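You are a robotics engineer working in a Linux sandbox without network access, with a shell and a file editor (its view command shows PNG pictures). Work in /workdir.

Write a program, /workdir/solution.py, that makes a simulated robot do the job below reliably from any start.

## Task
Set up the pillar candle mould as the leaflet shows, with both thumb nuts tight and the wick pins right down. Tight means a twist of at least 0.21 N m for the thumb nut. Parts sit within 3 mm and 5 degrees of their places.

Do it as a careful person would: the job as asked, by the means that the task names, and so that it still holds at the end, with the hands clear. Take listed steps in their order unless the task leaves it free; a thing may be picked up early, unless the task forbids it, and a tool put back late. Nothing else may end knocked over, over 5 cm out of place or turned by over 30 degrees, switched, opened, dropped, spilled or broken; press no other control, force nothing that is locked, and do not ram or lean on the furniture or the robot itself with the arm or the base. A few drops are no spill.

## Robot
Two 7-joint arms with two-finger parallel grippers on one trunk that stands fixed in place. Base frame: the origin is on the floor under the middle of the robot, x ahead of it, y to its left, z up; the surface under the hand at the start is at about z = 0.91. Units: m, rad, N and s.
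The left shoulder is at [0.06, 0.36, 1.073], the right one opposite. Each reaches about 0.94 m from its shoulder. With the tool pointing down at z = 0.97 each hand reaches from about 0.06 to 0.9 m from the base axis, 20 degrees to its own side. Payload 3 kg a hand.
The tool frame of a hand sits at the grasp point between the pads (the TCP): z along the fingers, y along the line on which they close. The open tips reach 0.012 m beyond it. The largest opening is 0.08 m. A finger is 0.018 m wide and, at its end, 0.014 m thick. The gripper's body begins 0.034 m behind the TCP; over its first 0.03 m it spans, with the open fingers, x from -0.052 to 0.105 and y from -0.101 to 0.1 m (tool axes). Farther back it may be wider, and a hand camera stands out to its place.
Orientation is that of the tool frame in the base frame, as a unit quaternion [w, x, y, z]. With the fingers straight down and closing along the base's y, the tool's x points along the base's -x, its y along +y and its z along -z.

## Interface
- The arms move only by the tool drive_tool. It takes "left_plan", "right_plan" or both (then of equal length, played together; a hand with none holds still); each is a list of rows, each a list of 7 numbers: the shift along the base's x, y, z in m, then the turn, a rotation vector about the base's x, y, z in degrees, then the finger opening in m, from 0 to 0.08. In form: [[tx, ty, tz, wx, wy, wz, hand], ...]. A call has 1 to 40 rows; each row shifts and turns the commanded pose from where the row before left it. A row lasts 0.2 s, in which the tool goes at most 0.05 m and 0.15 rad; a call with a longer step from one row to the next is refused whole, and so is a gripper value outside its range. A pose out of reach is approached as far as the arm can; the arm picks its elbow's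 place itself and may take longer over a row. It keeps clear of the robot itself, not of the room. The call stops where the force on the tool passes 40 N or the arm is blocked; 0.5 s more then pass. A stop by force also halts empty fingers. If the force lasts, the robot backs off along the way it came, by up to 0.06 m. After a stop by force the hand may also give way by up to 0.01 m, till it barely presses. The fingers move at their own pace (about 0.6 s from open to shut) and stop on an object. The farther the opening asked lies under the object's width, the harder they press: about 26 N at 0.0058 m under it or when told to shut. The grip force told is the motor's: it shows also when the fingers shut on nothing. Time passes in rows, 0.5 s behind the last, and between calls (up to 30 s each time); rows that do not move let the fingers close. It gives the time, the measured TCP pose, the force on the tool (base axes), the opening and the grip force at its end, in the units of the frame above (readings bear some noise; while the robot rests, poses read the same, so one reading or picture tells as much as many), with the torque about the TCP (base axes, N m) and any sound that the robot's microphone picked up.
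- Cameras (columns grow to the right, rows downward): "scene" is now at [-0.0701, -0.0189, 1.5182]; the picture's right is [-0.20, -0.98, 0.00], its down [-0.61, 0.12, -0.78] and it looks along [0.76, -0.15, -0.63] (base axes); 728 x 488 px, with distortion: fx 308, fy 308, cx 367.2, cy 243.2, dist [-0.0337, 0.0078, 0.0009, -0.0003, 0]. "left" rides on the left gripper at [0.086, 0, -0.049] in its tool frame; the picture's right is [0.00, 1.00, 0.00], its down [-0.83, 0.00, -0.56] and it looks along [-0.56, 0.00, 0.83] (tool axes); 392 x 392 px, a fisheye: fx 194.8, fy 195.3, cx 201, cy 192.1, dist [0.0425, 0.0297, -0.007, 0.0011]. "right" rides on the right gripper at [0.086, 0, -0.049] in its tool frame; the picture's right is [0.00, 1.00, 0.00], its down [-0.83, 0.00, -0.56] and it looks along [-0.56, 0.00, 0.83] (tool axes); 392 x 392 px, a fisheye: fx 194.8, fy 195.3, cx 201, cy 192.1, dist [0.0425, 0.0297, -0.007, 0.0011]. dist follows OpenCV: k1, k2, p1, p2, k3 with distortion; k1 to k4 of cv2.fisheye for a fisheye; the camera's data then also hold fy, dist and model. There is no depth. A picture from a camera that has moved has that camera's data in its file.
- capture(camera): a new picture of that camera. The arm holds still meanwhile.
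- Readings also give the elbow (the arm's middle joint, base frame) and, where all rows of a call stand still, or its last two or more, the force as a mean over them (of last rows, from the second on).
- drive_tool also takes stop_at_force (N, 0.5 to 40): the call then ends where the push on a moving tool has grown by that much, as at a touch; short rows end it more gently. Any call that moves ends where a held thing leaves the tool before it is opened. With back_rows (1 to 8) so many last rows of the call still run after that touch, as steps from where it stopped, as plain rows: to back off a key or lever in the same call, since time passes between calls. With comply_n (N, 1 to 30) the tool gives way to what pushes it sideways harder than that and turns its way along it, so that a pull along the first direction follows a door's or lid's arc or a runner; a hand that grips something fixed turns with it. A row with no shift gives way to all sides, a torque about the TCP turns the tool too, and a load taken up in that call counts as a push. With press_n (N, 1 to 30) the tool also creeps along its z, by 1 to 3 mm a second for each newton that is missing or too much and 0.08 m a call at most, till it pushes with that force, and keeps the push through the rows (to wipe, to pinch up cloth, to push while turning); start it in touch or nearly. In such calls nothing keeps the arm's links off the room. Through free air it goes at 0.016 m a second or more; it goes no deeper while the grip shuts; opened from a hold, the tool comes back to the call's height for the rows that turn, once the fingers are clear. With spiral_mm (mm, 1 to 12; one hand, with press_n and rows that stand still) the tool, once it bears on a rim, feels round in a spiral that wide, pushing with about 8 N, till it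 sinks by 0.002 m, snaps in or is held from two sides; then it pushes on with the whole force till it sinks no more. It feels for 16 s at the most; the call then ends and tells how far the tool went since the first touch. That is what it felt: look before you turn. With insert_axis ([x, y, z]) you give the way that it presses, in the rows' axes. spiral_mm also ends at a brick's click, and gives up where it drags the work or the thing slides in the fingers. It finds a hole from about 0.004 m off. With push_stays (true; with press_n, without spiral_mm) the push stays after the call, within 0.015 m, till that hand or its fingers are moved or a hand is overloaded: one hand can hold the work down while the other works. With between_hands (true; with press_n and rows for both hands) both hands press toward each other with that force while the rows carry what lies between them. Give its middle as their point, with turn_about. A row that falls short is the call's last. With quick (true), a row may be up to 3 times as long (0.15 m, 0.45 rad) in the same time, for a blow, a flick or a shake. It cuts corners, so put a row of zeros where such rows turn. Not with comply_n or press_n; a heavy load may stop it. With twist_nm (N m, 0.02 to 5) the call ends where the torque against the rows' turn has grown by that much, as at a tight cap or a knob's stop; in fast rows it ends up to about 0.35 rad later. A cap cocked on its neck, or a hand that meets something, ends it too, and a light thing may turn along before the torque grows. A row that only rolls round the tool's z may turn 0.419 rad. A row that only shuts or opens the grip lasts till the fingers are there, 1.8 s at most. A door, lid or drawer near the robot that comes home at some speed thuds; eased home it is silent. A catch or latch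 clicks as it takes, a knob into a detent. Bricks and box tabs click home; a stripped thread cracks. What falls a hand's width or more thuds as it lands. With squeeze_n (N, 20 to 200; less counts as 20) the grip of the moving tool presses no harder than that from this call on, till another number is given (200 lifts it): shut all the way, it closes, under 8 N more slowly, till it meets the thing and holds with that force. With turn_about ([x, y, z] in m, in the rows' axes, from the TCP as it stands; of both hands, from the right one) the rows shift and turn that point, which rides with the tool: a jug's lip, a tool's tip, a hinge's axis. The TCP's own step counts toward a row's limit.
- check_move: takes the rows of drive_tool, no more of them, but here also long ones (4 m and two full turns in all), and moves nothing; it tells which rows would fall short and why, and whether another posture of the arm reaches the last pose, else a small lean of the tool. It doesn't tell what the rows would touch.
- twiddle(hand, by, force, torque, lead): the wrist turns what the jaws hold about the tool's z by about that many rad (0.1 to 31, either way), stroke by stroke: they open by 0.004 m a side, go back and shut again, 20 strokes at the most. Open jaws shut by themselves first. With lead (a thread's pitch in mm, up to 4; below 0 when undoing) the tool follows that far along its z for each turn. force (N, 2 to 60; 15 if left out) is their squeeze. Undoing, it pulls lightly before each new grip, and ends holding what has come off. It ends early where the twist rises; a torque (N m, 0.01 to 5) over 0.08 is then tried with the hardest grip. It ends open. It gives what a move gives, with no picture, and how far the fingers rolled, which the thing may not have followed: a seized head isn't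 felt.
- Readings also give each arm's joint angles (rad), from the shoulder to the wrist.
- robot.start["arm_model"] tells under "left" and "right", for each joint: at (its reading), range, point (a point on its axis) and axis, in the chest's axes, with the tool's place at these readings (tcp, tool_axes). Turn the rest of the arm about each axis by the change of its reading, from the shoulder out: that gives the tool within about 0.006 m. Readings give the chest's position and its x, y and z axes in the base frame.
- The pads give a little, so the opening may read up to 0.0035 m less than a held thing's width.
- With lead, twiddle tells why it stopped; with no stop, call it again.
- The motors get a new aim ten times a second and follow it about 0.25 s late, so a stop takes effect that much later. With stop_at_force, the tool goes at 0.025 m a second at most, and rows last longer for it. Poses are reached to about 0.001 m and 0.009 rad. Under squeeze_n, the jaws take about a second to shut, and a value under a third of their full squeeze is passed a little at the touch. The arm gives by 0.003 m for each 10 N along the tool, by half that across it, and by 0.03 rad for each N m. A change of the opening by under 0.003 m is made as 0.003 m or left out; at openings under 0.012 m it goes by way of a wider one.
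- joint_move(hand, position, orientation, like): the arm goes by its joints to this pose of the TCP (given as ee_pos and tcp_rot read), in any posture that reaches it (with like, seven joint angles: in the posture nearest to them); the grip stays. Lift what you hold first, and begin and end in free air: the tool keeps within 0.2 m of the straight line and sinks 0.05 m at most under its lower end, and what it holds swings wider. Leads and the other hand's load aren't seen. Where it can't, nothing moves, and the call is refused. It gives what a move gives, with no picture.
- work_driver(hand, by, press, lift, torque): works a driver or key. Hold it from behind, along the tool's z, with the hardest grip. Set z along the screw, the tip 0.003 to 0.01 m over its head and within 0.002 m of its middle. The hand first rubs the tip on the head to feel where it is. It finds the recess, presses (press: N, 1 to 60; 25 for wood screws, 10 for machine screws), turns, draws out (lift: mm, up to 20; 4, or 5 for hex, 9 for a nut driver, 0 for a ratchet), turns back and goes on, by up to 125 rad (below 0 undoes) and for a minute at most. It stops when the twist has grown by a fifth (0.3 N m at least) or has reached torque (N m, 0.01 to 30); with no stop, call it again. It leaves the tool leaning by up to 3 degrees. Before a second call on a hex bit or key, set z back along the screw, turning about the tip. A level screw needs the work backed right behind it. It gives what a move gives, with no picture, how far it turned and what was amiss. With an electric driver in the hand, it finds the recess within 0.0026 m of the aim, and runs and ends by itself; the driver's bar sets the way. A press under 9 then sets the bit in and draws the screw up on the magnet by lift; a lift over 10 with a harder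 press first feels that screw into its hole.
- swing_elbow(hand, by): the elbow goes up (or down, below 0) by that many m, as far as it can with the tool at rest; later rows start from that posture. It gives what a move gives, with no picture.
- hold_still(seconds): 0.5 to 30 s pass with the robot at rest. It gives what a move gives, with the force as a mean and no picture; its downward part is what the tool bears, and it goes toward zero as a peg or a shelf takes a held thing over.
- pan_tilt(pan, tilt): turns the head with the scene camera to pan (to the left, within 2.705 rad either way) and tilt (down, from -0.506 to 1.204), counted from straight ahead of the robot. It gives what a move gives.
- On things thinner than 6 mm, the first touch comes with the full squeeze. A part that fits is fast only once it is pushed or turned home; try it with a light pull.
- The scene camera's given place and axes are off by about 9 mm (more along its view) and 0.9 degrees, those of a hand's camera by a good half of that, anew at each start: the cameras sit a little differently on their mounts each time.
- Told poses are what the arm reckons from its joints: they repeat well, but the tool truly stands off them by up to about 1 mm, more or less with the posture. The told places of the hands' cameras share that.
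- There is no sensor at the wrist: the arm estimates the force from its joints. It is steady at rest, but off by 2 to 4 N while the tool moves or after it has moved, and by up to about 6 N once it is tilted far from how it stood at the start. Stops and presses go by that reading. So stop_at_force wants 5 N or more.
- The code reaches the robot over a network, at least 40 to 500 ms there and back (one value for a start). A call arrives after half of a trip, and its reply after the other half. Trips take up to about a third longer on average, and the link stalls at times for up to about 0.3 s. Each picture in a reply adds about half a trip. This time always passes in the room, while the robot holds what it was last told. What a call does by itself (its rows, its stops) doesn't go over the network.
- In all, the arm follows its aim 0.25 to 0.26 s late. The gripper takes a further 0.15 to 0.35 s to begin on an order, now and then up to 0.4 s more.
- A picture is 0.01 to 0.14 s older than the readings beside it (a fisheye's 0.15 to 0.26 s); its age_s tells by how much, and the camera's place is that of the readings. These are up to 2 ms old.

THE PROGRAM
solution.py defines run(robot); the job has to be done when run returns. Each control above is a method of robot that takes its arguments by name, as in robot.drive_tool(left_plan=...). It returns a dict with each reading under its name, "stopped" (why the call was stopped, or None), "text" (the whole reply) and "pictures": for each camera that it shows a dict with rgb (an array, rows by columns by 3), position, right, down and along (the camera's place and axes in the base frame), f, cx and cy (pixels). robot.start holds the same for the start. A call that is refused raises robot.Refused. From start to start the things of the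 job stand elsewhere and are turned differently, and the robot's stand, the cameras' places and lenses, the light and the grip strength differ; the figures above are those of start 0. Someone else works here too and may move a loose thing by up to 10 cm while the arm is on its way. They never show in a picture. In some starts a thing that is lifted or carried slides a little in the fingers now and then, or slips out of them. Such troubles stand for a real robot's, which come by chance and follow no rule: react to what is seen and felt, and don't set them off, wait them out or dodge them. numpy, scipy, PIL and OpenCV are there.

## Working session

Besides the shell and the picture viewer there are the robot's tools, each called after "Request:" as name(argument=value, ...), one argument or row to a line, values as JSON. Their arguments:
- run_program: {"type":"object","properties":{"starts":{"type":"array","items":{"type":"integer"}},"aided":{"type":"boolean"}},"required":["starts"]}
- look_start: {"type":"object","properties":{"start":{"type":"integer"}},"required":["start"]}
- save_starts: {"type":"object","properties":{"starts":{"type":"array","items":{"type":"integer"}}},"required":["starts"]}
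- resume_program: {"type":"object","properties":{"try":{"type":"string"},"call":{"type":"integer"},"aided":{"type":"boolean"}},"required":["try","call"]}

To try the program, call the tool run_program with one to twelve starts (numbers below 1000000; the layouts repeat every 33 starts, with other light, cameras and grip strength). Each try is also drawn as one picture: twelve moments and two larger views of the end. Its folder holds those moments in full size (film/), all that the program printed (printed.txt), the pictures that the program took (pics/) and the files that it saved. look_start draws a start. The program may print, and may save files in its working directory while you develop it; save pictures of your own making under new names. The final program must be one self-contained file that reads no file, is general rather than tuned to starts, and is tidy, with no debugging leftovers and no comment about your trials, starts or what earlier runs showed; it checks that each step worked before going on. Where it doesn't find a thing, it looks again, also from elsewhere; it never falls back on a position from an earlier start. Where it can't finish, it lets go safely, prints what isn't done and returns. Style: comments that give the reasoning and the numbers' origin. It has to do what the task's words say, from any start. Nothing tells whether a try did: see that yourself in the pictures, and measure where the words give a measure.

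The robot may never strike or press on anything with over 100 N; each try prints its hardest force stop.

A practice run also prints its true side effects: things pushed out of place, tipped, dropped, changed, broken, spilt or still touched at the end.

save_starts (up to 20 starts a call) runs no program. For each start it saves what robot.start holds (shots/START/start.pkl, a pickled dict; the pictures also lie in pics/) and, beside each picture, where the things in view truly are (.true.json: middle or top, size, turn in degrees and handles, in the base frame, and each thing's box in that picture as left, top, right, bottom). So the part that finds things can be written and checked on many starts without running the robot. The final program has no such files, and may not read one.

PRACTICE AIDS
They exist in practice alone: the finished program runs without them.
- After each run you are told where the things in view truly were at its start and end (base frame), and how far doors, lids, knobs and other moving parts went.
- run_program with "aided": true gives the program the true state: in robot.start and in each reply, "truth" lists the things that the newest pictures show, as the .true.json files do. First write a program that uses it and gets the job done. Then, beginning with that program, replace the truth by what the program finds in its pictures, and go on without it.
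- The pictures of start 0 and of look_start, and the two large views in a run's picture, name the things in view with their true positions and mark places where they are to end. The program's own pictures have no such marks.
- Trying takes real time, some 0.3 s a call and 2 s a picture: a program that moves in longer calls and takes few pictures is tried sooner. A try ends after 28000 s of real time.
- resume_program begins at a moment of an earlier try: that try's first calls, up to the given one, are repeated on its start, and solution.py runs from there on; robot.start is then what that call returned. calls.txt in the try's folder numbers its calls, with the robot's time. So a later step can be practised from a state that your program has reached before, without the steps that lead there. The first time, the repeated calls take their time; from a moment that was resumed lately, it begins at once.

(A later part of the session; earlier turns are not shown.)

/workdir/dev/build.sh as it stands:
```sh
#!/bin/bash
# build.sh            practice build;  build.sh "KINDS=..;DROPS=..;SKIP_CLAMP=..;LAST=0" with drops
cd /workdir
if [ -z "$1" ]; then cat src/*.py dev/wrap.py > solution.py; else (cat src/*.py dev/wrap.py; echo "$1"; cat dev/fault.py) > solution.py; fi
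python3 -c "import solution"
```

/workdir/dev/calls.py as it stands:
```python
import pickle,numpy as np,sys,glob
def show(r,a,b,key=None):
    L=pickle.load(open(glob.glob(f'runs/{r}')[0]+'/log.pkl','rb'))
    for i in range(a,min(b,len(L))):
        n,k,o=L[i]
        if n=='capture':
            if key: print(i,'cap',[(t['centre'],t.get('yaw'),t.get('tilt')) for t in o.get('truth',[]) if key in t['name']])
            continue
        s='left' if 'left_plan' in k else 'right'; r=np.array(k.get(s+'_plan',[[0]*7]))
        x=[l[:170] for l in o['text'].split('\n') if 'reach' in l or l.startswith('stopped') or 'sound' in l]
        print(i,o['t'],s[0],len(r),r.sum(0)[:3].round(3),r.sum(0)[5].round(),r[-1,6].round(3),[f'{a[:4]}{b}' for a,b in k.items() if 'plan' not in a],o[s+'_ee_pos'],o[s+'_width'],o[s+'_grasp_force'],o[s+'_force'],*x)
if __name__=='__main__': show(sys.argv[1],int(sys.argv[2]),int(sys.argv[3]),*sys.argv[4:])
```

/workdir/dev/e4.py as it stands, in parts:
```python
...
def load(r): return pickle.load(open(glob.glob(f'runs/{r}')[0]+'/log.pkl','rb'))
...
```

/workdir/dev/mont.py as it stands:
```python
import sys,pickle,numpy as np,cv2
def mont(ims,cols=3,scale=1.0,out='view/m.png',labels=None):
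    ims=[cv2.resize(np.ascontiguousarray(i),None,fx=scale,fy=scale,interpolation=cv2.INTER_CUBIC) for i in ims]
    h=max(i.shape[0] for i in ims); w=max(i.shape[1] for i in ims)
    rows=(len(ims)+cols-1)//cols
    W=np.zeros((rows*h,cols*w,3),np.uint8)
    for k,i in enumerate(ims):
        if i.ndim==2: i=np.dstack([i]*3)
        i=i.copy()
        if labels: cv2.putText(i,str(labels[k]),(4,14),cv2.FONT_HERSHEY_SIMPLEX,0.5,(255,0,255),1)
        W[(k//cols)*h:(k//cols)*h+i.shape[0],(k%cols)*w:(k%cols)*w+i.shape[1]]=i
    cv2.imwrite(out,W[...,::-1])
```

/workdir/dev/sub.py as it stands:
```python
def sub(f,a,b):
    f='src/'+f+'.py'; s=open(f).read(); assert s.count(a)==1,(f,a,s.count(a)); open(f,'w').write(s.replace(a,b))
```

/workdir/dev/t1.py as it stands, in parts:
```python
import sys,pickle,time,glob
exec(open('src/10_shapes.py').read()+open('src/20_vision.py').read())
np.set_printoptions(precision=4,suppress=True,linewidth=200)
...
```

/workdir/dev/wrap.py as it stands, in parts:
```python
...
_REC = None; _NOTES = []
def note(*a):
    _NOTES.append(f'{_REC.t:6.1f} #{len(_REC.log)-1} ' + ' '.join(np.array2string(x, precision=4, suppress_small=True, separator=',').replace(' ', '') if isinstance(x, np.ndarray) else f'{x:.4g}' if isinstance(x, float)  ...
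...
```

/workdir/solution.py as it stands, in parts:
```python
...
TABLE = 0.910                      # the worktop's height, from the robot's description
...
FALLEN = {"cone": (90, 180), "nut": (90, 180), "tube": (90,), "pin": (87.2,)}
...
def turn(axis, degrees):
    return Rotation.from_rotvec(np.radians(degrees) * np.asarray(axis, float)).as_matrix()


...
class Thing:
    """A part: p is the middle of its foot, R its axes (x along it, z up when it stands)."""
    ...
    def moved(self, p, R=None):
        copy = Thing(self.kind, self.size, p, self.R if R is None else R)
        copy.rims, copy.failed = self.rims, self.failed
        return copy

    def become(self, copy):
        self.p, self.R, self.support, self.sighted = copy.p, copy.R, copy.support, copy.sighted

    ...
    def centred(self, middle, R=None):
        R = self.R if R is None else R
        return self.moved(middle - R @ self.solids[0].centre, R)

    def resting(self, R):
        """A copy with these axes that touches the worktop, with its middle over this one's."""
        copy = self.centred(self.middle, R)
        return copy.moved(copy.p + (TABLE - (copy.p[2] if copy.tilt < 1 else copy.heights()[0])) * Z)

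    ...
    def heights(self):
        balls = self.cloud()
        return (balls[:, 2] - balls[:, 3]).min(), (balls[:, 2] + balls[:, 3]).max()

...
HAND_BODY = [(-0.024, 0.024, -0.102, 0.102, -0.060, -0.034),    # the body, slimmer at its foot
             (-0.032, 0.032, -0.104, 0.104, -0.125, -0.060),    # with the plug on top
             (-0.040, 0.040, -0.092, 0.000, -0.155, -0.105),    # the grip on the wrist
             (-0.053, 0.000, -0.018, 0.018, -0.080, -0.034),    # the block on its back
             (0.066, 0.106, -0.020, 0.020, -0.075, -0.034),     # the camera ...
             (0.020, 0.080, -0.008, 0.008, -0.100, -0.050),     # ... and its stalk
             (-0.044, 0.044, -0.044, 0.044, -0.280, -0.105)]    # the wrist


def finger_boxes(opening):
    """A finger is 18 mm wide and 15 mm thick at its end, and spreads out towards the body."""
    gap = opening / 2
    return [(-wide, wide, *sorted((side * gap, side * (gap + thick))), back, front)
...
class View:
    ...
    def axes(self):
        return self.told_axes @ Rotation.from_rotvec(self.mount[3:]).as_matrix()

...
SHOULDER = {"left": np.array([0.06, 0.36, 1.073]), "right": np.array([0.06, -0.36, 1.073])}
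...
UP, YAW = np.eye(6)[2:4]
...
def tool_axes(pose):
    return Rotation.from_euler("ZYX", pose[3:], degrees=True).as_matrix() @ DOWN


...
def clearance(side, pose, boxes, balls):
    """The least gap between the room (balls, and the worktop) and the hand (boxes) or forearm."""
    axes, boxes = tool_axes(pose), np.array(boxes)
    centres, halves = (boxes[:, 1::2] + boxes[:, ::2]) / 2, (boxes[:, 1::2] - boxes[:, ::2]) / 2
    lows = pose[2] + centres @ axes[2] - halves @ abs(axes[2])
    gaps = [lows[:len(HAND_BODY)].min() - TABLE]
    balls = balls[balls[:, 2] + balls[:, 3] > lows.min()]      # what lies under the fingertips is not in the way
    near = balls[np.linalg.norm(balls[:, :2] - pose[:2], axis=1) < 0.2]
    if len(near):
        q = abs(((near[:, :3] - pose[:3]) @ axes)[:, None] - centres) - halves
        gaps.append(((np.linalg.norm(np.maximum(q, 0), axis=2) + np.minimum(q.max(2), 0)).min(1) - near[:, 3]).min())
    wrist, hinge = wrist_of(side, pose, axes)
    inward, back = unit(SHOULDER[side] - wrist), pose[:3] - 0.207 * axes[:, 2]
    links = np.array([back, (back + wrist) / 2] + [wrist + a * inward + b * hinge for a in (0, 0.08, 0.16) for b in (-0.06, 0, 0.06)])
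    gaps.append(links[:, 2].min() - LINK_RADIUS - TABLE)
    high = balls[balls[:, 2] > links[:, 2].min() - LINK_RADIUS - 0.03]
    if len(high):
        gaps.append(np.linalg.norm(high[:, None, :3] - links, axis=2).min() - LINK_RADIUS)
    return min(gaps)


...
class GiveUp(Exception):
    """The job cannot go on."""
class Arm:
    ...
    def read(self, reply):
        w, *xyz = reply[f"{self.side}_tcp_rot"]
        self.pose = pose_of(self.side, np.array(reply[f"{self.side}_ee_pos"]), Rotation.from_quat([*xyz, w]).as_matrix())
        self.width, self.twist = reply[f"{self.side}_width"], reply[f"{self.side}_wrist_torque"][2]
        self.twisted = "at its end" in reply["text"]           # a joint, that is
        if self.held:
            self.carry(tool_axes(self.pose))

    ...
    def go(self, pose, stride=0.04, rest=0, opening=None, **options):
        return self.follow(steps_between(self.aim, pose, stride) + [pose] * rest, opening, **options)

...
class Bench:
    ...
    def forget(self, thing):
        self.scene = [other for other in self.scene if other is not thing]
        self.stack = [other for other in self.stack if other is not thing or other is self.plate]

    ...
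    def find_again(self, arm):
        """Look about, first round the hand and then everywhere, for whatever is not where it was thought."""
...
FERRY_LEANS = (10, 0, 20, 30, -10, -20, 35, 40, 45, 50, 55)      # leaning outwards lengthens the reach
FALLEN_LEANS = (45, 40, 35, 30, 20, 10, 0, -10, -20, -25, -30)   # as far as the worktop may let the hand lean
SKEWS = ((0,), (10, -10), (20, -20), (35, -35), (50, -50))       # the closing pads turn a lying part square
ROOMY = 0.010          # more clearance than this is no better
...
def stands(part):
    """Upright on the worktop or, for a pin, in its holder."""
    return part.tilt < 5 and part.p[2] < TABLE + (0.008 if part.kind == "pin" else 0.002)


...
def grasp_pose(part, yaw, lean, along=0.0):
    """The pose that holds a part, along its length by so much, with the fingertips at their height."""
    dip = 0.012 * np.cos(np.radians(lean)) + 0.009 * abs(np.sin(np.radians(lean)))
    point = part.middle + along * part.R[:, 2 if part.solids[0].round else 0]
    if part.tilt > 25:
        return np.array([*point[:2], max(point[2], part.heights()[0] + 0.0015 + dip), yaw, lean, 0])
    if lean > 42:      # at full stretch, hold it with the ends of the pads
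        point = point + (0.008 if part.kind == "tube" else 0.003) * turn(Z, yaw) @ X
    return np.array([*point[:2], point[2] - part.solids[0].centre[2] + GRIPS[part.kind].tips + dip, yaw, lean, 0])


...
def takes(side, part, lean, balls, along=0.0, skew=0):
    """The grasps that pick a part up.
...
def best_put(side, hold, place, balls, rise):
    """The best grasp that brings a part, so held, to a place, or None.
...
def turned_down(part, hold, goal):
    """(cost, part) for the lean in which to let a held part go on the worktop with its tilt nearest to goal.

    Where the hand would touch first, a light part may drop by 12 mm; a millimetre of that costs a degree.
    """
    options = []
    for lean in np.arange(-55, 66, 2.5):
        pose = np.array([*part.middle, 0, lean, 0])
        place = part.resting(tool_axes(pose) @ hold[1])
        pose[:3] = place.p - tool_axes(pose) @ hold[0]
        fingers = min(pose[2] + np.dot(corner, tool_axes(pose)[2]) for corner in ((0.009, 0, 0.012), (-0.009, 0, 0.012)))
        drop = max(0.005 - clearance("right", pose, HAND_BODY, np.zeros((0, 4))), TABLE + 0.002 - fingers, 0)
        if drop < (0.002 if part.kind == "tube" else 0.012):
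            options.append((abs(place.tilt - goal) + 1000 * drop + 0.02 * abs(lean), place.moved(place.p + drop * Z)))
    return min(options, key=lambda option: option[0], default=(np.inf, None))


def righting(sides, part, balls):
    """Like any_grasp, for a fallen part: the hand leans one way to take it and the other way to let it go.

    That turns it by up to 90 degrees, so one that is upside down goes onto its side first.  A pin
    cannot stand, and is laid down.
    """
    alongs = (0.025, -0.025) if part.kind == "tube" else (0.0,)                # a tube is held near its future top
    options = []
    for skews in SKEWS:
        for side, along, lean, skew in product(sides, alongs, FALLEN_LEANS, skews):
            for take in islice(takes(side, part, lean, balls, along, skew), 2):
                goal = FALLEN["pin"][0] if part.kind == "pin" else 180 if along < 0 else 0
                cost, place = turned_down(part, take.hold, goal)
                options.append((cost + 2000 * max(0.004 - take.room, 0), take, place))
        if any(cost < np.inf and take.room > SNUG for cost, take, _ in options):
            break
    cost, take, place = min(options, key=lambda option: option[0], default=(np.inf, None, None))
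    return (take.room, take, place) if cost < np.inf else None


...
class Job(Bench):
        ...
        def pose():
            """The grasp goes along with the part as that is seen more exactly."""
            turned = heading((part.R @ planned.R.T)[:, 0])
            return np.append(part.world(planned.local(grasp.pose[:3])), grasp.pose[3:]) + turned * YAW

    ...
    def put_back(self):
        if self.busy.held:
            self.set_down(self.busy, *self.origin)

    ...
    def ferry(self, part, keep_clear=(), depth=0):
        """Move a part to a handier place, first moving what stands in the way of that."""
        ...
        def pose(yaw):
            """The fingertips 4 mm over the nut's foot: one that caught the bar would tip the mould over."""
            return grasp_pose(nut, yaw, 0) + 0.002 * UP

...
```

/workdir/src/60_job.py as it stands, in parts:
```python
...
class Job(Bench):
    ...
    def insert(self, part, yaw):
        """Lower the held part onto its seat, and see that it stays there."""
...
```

```bash
cd /workdir && export OMP_NUM_THREADS=1 && python3 - <<'EOF'
exec(open('dev/sub.py').read())
sub('10_shapes', """             (-0.044, 0.044, -0.044, 0.044, -0.280, -0.105)]    # the wrist
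""", """             (-0.044, 0.044, -0.044, 0.044, -0.280, -0.105)]    # the wrist
# What comes nearest to the worktop as the hand leans: the corners of the block, the body and the
# camera.  They are measured on the hand, which is rounder than its boxes, and have 3 mm to spare.
HAND_CORNERS = np.array([(x, side * y, z) for side in (-1, 1) for x, y, z in
                         ((-0.054, 0.018, -0.042), (-0.024, 0.102, -0.034), (0.024, 0.102, -0.034), (0.107, 0.020, -0.054))])
""")
sub('30_motion', """    gaps = [lows[:len(HAND_BODY)].min() - TABLE]
""", """    gaps = [pose[2] + (HAND_CORNERS @ axes[2]).min() - TABLE]
""")
sub('50_plan', """FALLEN_LEANS = (45, 40, 35, 30, 20, 10, 0, -10, -20, -25, -30)   # as far as the worktop may let the hand lean
""", """FALLEN_LEANS = (45, 40, 35, 30, 20, 10, 0, -10, -20, -25, -30, -35, 50)    # as far as the worktop lets the hand lean
""")
sub('50_plan', """    if part.tilt > 25:
        return np.array([*point[:2], max(""", """    if part.tilt > 25:
        if part.kind in ("cone", "nut"):           # by the ends of the pads, so that the hand can lean further
            point = point - 0.006 * tool_axes([0, 0, 0, yaw, lean, 0])[:, 2]
        return np.array([*point[:2], max(""")
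sub('50_plan', """        pose = np.array([*part.middle, 0, lean, 0])
        place = part.resting(tool_axes(pose) @ hold[1])
        pose[:3] = place.p - tool_axes(pose) @ hold[0]
        fingers = min(pose[2] + np.dot(corner, tool_axes(pose)[2]) for corner in ((0.009, 0, 0.012), (-0.009, 0, 0.012)))
        drop = max(0.005 - clearance("right", pose, HAND_BODY, np.zeros((0, 4))), TABLE + 0.002 - fingers, 0)
""", """        axes = tool_axes([0, 0, 0, 0, lean, 0])
        place = part.resting(axes @ hold[1])
        corners = np.vstack([HAND_CORNERS, [(0.009, 0, 0.012), (-0.009, 0, 0.012)]])   # with the fingertips
        drop = max(TABLE + 0.002 - place.p[2] - ((corners - hold[0]) @ axes[2]).min(), 0)
""")
sub('50_plan', """    That turns it by up to 90 degrees, so one that is upside down goes onto its side first.  A pin
    cannot stand, and is laid down.
    \"\"\"
    alongs = (0.025, -0.025) if part.kind == "tube" else (0.0,)                # a tube is held near its future top
    options = []
    for skews in SKEWS:
        for side, along, lean, skew in product(sides, alongs, FALLEN_LEANS, skews):
            for take in islice(takes(side, part, lean, balls, along, skew), 2):
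                goal = FALLEN["pin"][0] if part.kind == "pin" else 180 if along < 0 else 0
""", """    That turns it by up to 90 degrees, so one that is upside down goes onto its side first, and squarely:
    a cone's weight lies only 3 mm from the edge of its flange, and tips it back from 97 degrees on.
    A pin cannot stand, and is laid down.
    \"\"\"
    if part.kind == "tube":    # either end may go up; it is held near that one
        ways = [(0.025, 0), (-0.025, 180)]
    else:
        ways = [(0.0, FALLEN[part.kind][0] if part.kind == "pin" or part.tilt > 145 else 0)]
    options = []
    for skews in SKEWS:
        for side, (along, goal), lean, skew in product(sides, ways, FALLEN_LEANS, skews):
            for take in islice(takes(side, part, lean, balls, along, skew), 2):
""")
EOF
dev/build.sh && python3 - <<'EOF'
import numpy as np, json, time
from solution import *
far=np.array([[2,2,0.95,0.001]])
for kind,size in [('cone','narrow'),('cone','medium'),('cone','wide'),('nut',None),('tube','narrow'),('tube','wide'),('pin',None)]:
  for tilt in FALLEN[kind]:
   for yaw in (0,90,180,270)[:4 if tilt<100 else 1]:
    part=Thing(kind,size,(0.60,-0.40,TABLE)).resting(turn(Z,yaw)@turn(X,tilt))
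    t0=time.time(); r=righting(['right'],part,far)
    room,take,place=r
    puts=[best_put('right',take.hold,place.centred(place.middle,turn(Z,y)@place.R),far,0.02) for y in range(0,180,15)]
    put=max((p for p in puts if p),key=lambda p:p.room,default=None)
    print(part.name,tilt,yaw,'take',np.round(take.pose[2:5],3),round(room,4),'tilt',round(place.tilt,1),'drop',round((place.heights()[0]-TABLE)*1000,1),'put',sum(p is not None for p in puts),put and (np.round(put.pose[2:],3),round(put.room,4)))
EOF
```

```text
narrow cone 90 0 take [  0.937  90.    -35.   ] 0.0097 tilt 5.0 drop 4.3 put 12 (array([ 0.927, 40.764, 50.   , -0.   ]), np.float64(0.0022))
narrow cone 90 90 take [  0.937 180.    -35.   ] 0.0097 tilt 5.0 drop 4.3 put 12 (array([ 0.927, 40.764, 50.   ,  0.   ]), np.float64(0.0022))
narrow cone 90 180 take [  0.937 -90.    -35.   ] 0.0097 tilt 5.0 drop 4.3 put 12 (array([ 0.927, 40.764, 50.   ,  0.   ]), np.float64(0.0022))
narrow cone 90 270 take [  0.937   0.    -25.   ] 0.01 tilt 15.0 drop 0.7 put 8 (array([ 0.927, 30.   , 50.   ,  0.   ]), np.float64(0.0022))
narrow cone 180 0 take [  0.932  40.764 -35.   ] 0.0044 tilt 90.0 drop 0.0 put 7 (array([ 0.935, 45.   , 55.   , -0.   ]), np.float64(0.0051))
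medium cone 90 0 take [  0.94  90.   -35.  ] 0.01 tilt 5.0 drop 4.0 put 12 (array([ 0.927, 40.764, 50.   , -0.   ]), np.float64(0.0022))
medium cone 90 90 take [  0.94 180.   -35.  ] 0.01 tilt 5.0 drop 4.0 put 12 (array([ 0.927, 40.764, 50.   ,  0.   ]), np.float64(0.0022))
medium cone 90 180 take [  0.94 -90.   -35.  ] 0.01 tilt 5.0 drop 4.0 put 12 (array([ 0.927, 40.764, 50.   ,  0.   ]), np.float64(0.0022))
medium cone 90 270 take [  0.941   0.    -25.   ] 0.01 tilt 15.0 drop 0.0 put 8 (array([ 0.927, 30.   , 50.   ,  0.   ]), np.float64(0.0024))
medium cone 180 0 take [ 0.93  40.764 50.   ] 0.0061 tilt 90.0 drop 0.0 put 11 (array([  0.94, 195.  , -40.  ,   0.  ]), np.float64(0.0024))
wide cone 90 0 take [  0.944  90.    -35.   ] 0.01 tilt 5.0 drop 3.6 put 12 (array([ 0.927, 40.764, 50.   , -0.   ]), np.float64(0.0022))
wide cone 90 90 take [  0.944 180.    -35.   ] 0.01 tilt 5.0 drop 3.6 put 12 (array([ 0.927, 40.764, 50.   ,  0.   ]), np.float64(0.0022))
wide cone 90 180 take [  0.944 -90.    -35.   ] 0.01 tilt 5.0 drop 3.6 put 12 (array([ 0.927, 40.764, 50.   ,  0.   ]), np.float64(0.0022))
wide cone 90 270 take [  0.944   0.    -25.   ] 0.01 tilt 15.0 drop 0.0 put 8 (array([ 0.928, 30.   , 50.   ,  0.   ]), np.float64(0.0034))
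wide cone 180 0 take [ 0.93  40.764 50.   ] 0.0061 tilt 90.0 drop 0.0 put 11 (array([  0.943, 195.   , -40.   ,   0.   ]), np.float64(0.0061))
nut 90 0 take [  0.929 -90.     50.   ] 0.0042 tilt 7.5 drop 1.4 put 12 (array([  0.927, 180.   , -32.5  ,   0.   ]), np.float64(0.005))
nut 90 90 take [  0.93 180.   -35.  ] 0.0025 tilt 5.0 drop 2.6 put 12 (array([ 0.927, 40.764, 50.   ,  0.   ]), np.float64(0.0022))
nut 90 180 take [ 0.929 90.    50.   ] 0.0042 tilt 7.5 drop 1.4 put 12 (array([  0.927, 180.   , -32.5  ,   0.   ]), np.float64(0.005))
nut 90 270 take [  0.93   0.   -20.  ] 0.01 tilt 20.0 drop 1.1 put 8 (array([ 0.927, 30.   , 50.   ,  0.   ]), np.float64(0.0022))
nut 180 0 take [  0.926  40.764 -30.   ] 0.0097 tilt 97.5 drop 0.0 put 8 (array([ 0.929, 30.   , 52.5  ,  0.   ]), np.float64(0.0022))
narrow tube 90 0 take [ 0.93 90.   50.  ] 0.0061 tilt 180.0 drop 0.0 put 12 (array([  0.975,  40.764, -40.   ,   0.   ]), 0.01)
narrow tube 90 90 take [ 0.93 -0.   40.  ] 0.01 tilt 0.0 drop 0.0 put 12 (array([  0.975,  40.764, -50.   ,   0.   ]), 0.01)
narrow tube 90 180 take [  0.93 -90.    50.  ] 0.0061 tilt 180.0 drop 0.0 put 12 (array([  0.975,  40.764, -40.   ,   0.   ]), 0.01)
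narrow tube 90 270 take [ 0.93  0.   40.  ] 0.01 tilt 180.0 drop 0.0 put 12 (array([  0.975,  40.764, -50.   ,   0.   ]), 0.01)
wide tube 90 0 take [ 0.938 90.    50.   ] 0.01 tilt 180.0 drop 0.0 put 12 (array([  0.975,  40.764, -40.   ,   0.   ]), 0.01)
wide tube 90 90 take [ 0.938 -0.    40.   ] 0.01 tilt 0.0 drop 0.0 put 12 (array([  0.975,  40.764, -50.   ,   0.   ]), 0.01)
wide tube 90 180 take [  0.938 -90.     50.   ] 0.01 tilt 180.0 drop 0.0 put 12 (array([  0.975,  40.764, -40.   ,   0.   ]), 0.01)
wide tube 90 270 take [ 0.938  0.    40.   ] 0.01 tilt 180.0 drop 0.0 put 12 (array([  0.975,  40.764, -50.   ,   0.   ]), 0.01)
pin 87.2 0 take [ 0.923 90.     0.   ] 0.01 tilt 87.2 drop 0.5 put 12 (array([0.924, 0.   , 0.   , 0.   ]), 0.01)
pin 87.2 90 take [ 0.923 -0.     0.   ] 0.01 tilt 87.2 drop 0.5 put 12 (array([0.924, 0.   , 0.   , 0.   ]), 0.01)
pin 87.2 180 take [ 0.923 90.     0.   ] 0.01 tilt 87.2 drop 0.5 put 12 (array([0.924, 0.   , 0.   , 0.   ]), 0.01)
pin 87.2 270 take [0.923 0.    0.   ] 0.01 tilt 87.2 drop 0.5 put 12 (array([0.924, 0.   , 0.   , 0.   ]), 0.01)
```

```bash
cd /workdir && export OMP_NUM_THREADS=1 && python3 - <<'EOF'
exec(open('dev/sub.py').read())
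sub('50_plan', """        corners = np.vstack([HAND_CORNERS, [(0.009, 0, 0.012), (-0.009, 0, 0.012)]])   # with the fingertips
        drop = max(TABLE + 0.002 - place.p[2] - ((corners - hold[0]) @ axes[2]).min(), 0)
""", """        body, tips = (place.p[2] - TABLE + ((corners - hold[0]) @ axes[2]).min()
                      for corners in (HAND_CORNERS, np.array([(0.009, 0, 0.012), (-0.009, 0, 0.012)])))
        drop = max(0.0045 - body, 0.002 - tips, 0)
""")
sub('50_plan', "return part.tilt < 5 and part.p[2]", "return part.tilt < 2 and part.p[2]")
EOF
cat > dev/x3.py <<'EOF'

# ---- practice only: turn parts upside down first, then go on as usual ----
_td, _ag, _survey = turned_down, any_grasp, Job.survey
def _flip_survey(s):
    global turned_down, any_grasp
    _survey(s)
    rng = np.random.default_rng(int(_REC.start['pictures']['left']['rgb'].sum()))
    near = [c for c in s.cones if np.linalg.norm(c.p - SHOULDER['right']) < 0.8] or s.cones
    parts = [near[rng.integers(len(near))], s.nuts[rng.integers(2)]]
    for part in parts:
        for k in range(4):
            if part.tilt > 170: break
            turned_down = lambda part, hold, goal: _td(part, hold, 90 if part.tilt < 25 else 180)
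            any_grasp = lambda part, balls: righting(['right', 'left'], part, balls)
            try: s.ferry(part)
            except Mishap as m:
                note('MISHAP', m); s.forget(m.lost); s.put_back(); s.find_again(s.busy)
            note('FLIP', part.name, part.tilt, part.middle)
        turned_down, any_grasp = _td, _ag
        tilts = [round(part.tilt)]
        for k in range(5):
            if stands(part): break
            try: s.ferry(part)
            except Mishap as m:
                note('MISHAP', m); s.forget(m.lost); s.put_back(); s.find_again(s.busy)
            tilts.append(round(part.tilt))
        print(part.name, 'tilts', tilts)
    raise GiveUp('practice over')
Job.survey = _flip_survey
EOF
cat > dev/x4.py <<'EOF'
def _sv(s):
    s.hand.go(s.hand.aim + 0.06 * UP, rest=2)
    for side in ('left', 'right'): _REC.start['pictures'][side] = _REC.capture(camera=side)['pictures'][side]
    s.cones[0].become(s.cones[0].moved((0.598, -0.422, TABLE)).resting(turn(X, 180))); s.scene.append(s.cones[0])
    _survey0(s)
_survey0 = Job.survey; Job.survey = _sv
_fit_part = Job.fit_part
def _fp(s, part):
    if s.order.index(part) > 0: raise GiveUp('practice over')
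    _fit_part(s, part)
Job.fit_part = _fp
EOF
cat src/*.py dev/wrap.py dev/x4.py > solution.py && python3 -c "import solution"
```

```text
(no output)
```

Request:
resume_program(
  try="037_start270",
  call=88,
)

```text
start 270: the program ran to its end; ended at 624 s after 163 calls; force stops 0; side effects: none; picture: runs/042_start270/film.png
truly, at the start (base frame, m): mould plate middle [0.653, -0.189, 0.978], turned -87.0 degrees; red silicone cone middle [0.772, -0.209, 0.922], turned 86.0 degrees; narrow mould tube middle [0.642, 0.07, 0.95], turned 154.0 degrees; yellow silicone cone middle [0.784, 0.097, 0.922], turned 133.0 degrees; medium mould tube middle [0.523, 0.125, 0.95], turned 148.0 degrees; blue silicone cone middle [0.561, 0.039, 0.922], turned -87.0 degrees; wide mould tube middle [0.613, 0.154, 0.95], turned -130.0 degrees; clamp bar middle [0.52, -0.163, 0.916], turned -97.0 degrees; wick pin middle [0.706, -0.374, 0.977], turned -7.0 degrees; wick pin middle [0.7, -0.423, 0.977], turned -7.0 degrees; wick pin middle [0.694, -0.465, 0.977], turned -7.0 degrees; thumb nut middle [0.519, -0.377, 0.917], turned -11.0 degrees; thumb nut middle [0.701, -0.54, 0.917], turned -42.0 degrees; pin holder middle [0.7, -0.421, 0.932], turned -97.0 degrees
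truly, at the end (base frame, m): mould plate middle [0.653, -0.189, 0.978], turned -87.0 degrees; red silicone cone middle [0.649, -0.125, 0.934], turned -119.0 degrees; narrow mould tube middle [0.642, 0.07, 0.95], turned 154.0 degrees; yellow silicone cone middle [0.784, 0.097, 0.922], turned 133.0 degrees; medium mould tube middle [0.523, 0.125, 0.95], turned 148.0 degrees; blue silicone cone middle [0.561, 0.039, 0.922], turned -87.0 degrees; wide mould tube middle [0.613, 0.154, 0.95], turned -130.0 degrees; clamp bar middle [0.52, -0.163, 0.916], turned -97.0 degrees; wick pin middle [0.706, -0.374, 0.977], turned -7.0 degrees; wick pin middle [0.7, -0.423, 0.977], turned -7.0 degrees; wick pin middle [0.694, -0.465, 0.977], turned -7.0 degrees; thumb nut middle [0.519, -0.377, 0.917], turned -11.0 degrees; thumb nut middle [0.701, -0.54, 0.917], turned -42.0 degrees
truly, parts that move: sink unit cupboard door turns from 0 (shut) to 94 (open) degrees: 0 at the start, 0 to 0 on the way, 0 at the end
Trying again: the narrow cone slipped out of the fingers.
Stopping: practice over.
Not done: medium cone, wide cone, narrow tube, medium tube, wide tube, bar, nut, nut, pin, pin, pin, tightening the nuts
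```

```bash
cd /workdir && cut -c1-170 runs/042_start270/notes.txt | sed -n '9,200p'
```

```text
 286.1 #30 mounts [0.0013,0.0018,0.0054,-0.001,0.0046,-0.0014] [0.0028,-0.0007,-0.0101,-0.0074,-0.0079,-0.0005]
 286.1 #30 FERRY narrow cone right [0.5949,-0.4238,0.9315,38.4579,-35.,0.] 0.004376 to [0.5883,-0.4096,0.9317] 90 120
 297.6 #33 sight narrow cone [0.2233,0.6918] 0.9412 102
 311.4 #40 grip narrow cone right 0.004376 [38.4579,-35.,0.] 0.0433
 311.4 #41 hold [-6.3545,0.0052,1.5848] 0.6462 65
 329.1 #47 stop stopped in row 5 (right hand): the force on the tool changed 
 329.1 #47 set down narrow cone [0.5883,-0.4096,0.9317] 90 -0.002828
 352.9 #58 find stack 0.9325 [0.3391,-0.2131,0.] -0.07086
 352.9 #58 identify narrow cone 0.96/196t90* 0.59/198t90 0.45/153t180 0.32/148t0
 386.8 #70 identify narrow cone 0.98/325t90* 0.32/329t90 0.27/264t180 0.16/265t0
 386.8 #70 closer narrow cone 0.9785 325 [0.5877,-0.4135,0.9319] 90
 386.8 #70 FERRY narrow cone right [0.5882,-0.4144,0.9378,120.8641,-10.,0.] 0.001228 to [0.5769,-0.4447,0.9216] 27.5 -105
 399.4 #73 sight narrow cone [-0.1633,0.1267] 1 84
 413.7 #80 grip narrow cone right 0.001228 [120.2371,-10.,0.] 0.0433
 413.7 #81 hold [-8.6016,0.,7.8169] 1 49
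 433.0 #87 set down narrow cone [0.5769,-0.4447,0.9216] 27.5 0.0007622
 463.9 #99 find stack 0.9271 [-0.1841,-0.2478,0.] 0.07667
 463.9 #99 identify narrow cone 1.00/147t0* 1.00/147t0 0.58/153t180 0.30/203t90
 498.7 #111 identify narrow cone 1.00/267t0* 1.00/267t0 0.31/269t180 0.21/334t90
 498.7 #111 closer narrow cone 1 267 [0.5771,-0.449,0.9174] 0
 507.9 #114 sight narrow cone [0.084,0.3017] 1 81
 512.4 #117 sight narrow cone [-0.1006,0.0855] 1 92
 522.3 #122 grip narrow cone right 0.01 [35.229,10.,0.] 0.0422
 522.3 #123 hold [-4.0724,0.2972,20.3016] 1 57
 531.9 #127 held narrow cone [3.6786,-0.5572,0.] 0.4107 56 0.0418
 531.9 #127 stack [-0.1132,0.7814] -0.2559 0.9318 88
 535.0 #129 stack [-1.0484,-0.1807] -0.8322 0.8889 63
 543.9 #134 stop stopped in row 6 (right hand): the force on the tool changed 
 543.9 #134 insert narrow cone [0.,0.] short 5.5 [0.0513,-0.2657]
 546.6 #137 stack [0.2494,-0.087] 0.2836 0.7937 63
 554.3 #142 stop stopped in row 1 (right hand): the held thing left the tool; 
 554.3 #142 MISHAP the narrow cone slipped out of the fingers
 579.4 #151 find stack 0.9111 [0.7693,-0.0006,0.] 0.762
 579.4 #151 identify narrow cone 0.00/0t0 0.00/0t0 0.00/0t0 0.00/0t0
 579.4 #151 identify narrow cone 1.00/145t22* 1.00/145t21 1.00/144t22 1.00/139t21
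 579.4 #151 seat? narrow cone 0.9231 91 [0.39,-0.1101,0.] 0.85
 612.8 #161 identify narrow cone 0.47/14t0 0.00/252t90 0.00/231t90 0.00/228t90
 612.8 #161 identify narrow cone 0.97/169t22* 0.97/166t24 0.97/165t24 0.97/165t24
 612.8 #161 seat? narrow cone 0.8235 136 [0.3478,-0.0153,0.] 0.8204
 612.8 #161 closer narrow cone 0.8235 136 [0.6488,-0.1248,0.9294] 0
 612.8 #161 GIVE UP Traceback (most recent call last):
  File "solution.py", line 1814, in run
    job.work()
    ~~~~~~~~^^
  File "solution.py", line 1451, in work
    self.fit_part(part)
    ~~~~~~~~~~~~~^^^^^^
  File "solution.py", line 1856, in _fp
    if s.order.index(part) > 0: raise GiveUp('practice over')
                                ^^^^^^^^^^^^^^^^^^^^^^^^^^^^^
<run_path>.GiveUp: practice over
```

```bash
cd /workdir && python3 - <<'EOF'
import sys,pickle; sys.path.insert(0,'dev')
from mont import mont
L=pickle.load(open('runs/042_start270/log.pkl','rb'))
ids=[i for i in range(120,len(L)) if L[i][0]=='capture']
mont([L[i][2]['pictures']['right']['rgb'] for i in ids],4,1.0,labels=ids)
EOF
python3 dev/calls.py 042_start270 122 143
```

```text
122 522.3 r 3 [0. 0. 0.] 0.0 0.0 ['sque20'] [0.577, -0.4491, 0.9307] 0.0422 16.3 [-1.0, -0.6, 0.2]
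124 524.4 r 2 [0.   0.   0.02] 0.0 0.0 [] [0.5774, -0.4491, 0.9508] 0.0422 16.9 [-2.0, -0.6, -0.2]
125 526.7 r 7 [0.    0.    0.147] 0.0 0.0 [] [0.577, -0.4493, 1.0981] 0.0422 16.5 [-0.4, 0.2, -0.4]
126 531.9 r 21 [ 0.071  0.324 -0.125] -88.0 0.0 [] [0.6486, -0.1247, 0.9738] 0.0418 15.3 [-0.8, -0.2, -0.8]
128 535.0 r 8 [-0.     0.    -0.021] 0.0 0.0 ['stop8'] [0.6484, -0.1248, 0.9526] 0.0418 15.1 [-0.3, -0.5, 0.9]
130 537.2 r 3 [ 0.     0.    -0.001] -0.0 0.0 [] [0.6484, -0.1247, 0.9522] 0.0418 15.8 [0.6, -0.2, -0.3]
131 538.8 r 3 [ 0.  0. -0.] 0.0 0.0 [] [0.6483, -0.1237, 0.9522] 0.0418 14.8 [0.1, -0.9, -0.6]
132 540.2 r 3 [ 0.    -0.001 -0.   ] -0.0 0.0 [] [0.6486, -0.1246, 0.9512] 0.0418 15.2 [-1.0, -0.9, 0.2]
133 541.8 r 3 [-0.  0.  0.] 0.0 0.0 [] [0.6486, -0.1246, 0.9513] 0.0418 15.7 [-0.8, -0.9, 0.1]
134 543.9 r 7 [ 0.     0.    -0.009] 0.0 0.0 ['stop6'] [0.6485, -0.1247, 0.9482] 0.0418 15.3 [-0.3, 0.1, 1.9] stopped in row 6 (right hand): the force on the tool changed by as much as was asked; the commanded pose now lies on the row's line, as far along as the tool got
135 545.1 r 1 [0.    0.    0.006] 0.0 0.0 [] [0.6482, -0.1247, 0.9539] 0.0418 15.7 [1.1, 0.2, -0.9]
136 546.6 r 3 [-0.     0.    -0.001] 0.0 0.0 ['stop8'] [0.6482, -0.1247, 0.9527] 0.0418 15.1 [0.4, 0.4, -0.1]
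138 548.7 r 3 [ 0.001 -0.001 -0.001] -0.0 0.0 [] [0.6493, -0.1251, 0.9515] 0.0418 15.1 [-0.9, 1.2, 0.2]
139 550.3 r 3 [ 0.    -0.001  0.   ] 0.0 0.0 [] [0.6495, -0.1255, 0.9519] 0.0418 16.1 [-2.6, 3.4, 0.7]
140 551.8 r 3 [ 0. -0. -0.] -0.0 0.0 [] [0.6497, -0.1254, 0.9519] 0.0418 16.0 [-2.3, 3.5, -0.1]
141 553.4 r 3 [-0.    -0.001 -0.   ] 0.0 0.0 [] [0.6499, -0.1261, 0.9522] 0.0418 15.9 [-2.0, 3.9, 0.9]
142 554.3 r 8 [ 0.     0.    -0.009] 0.0 0.0 ['stop6'] [0.6501, -0.1275, 0.9519] 0.0334 17.5 [-0.7, -0.7, 2.8] stopped in row 1 (right hand): the held thing left the tool; the commanded pose is now the measured one
```

View /workdir/view/m.png

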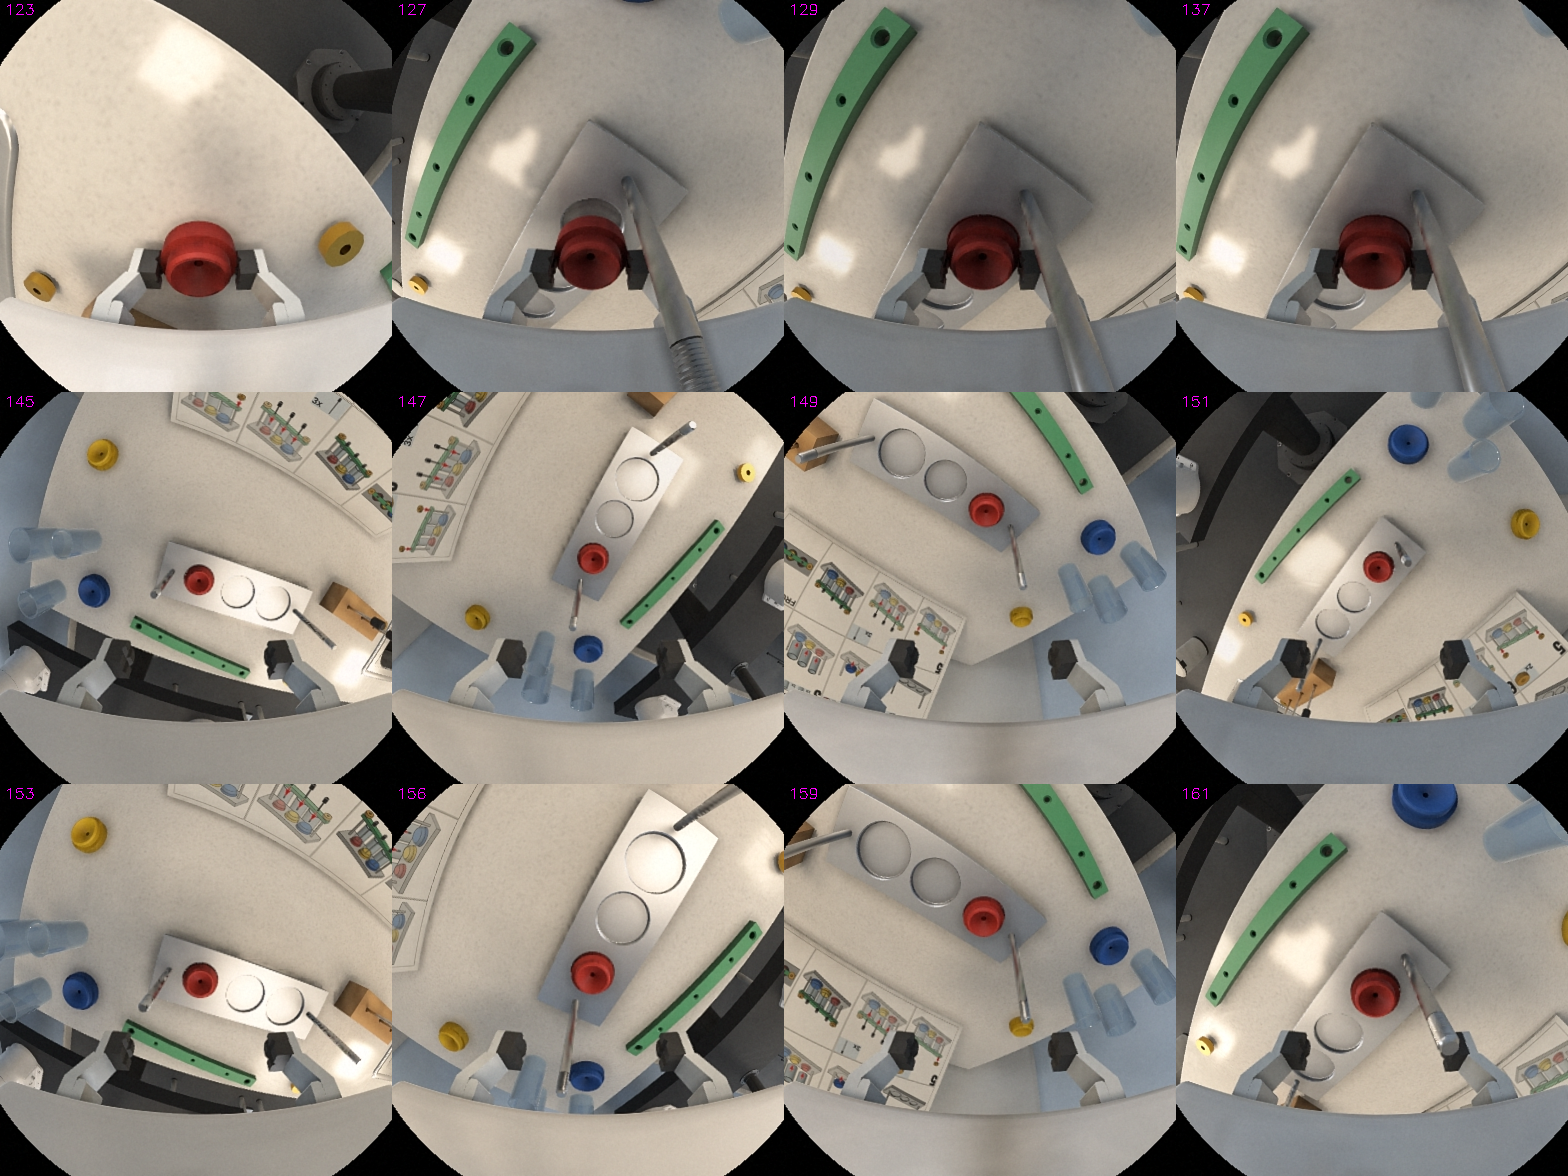

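```bash
cd /workdir && cat src/*.py dev/wrap.py dev/x3.py > solution.py && python3 -c "import solution"
```

```text
(no output)
```

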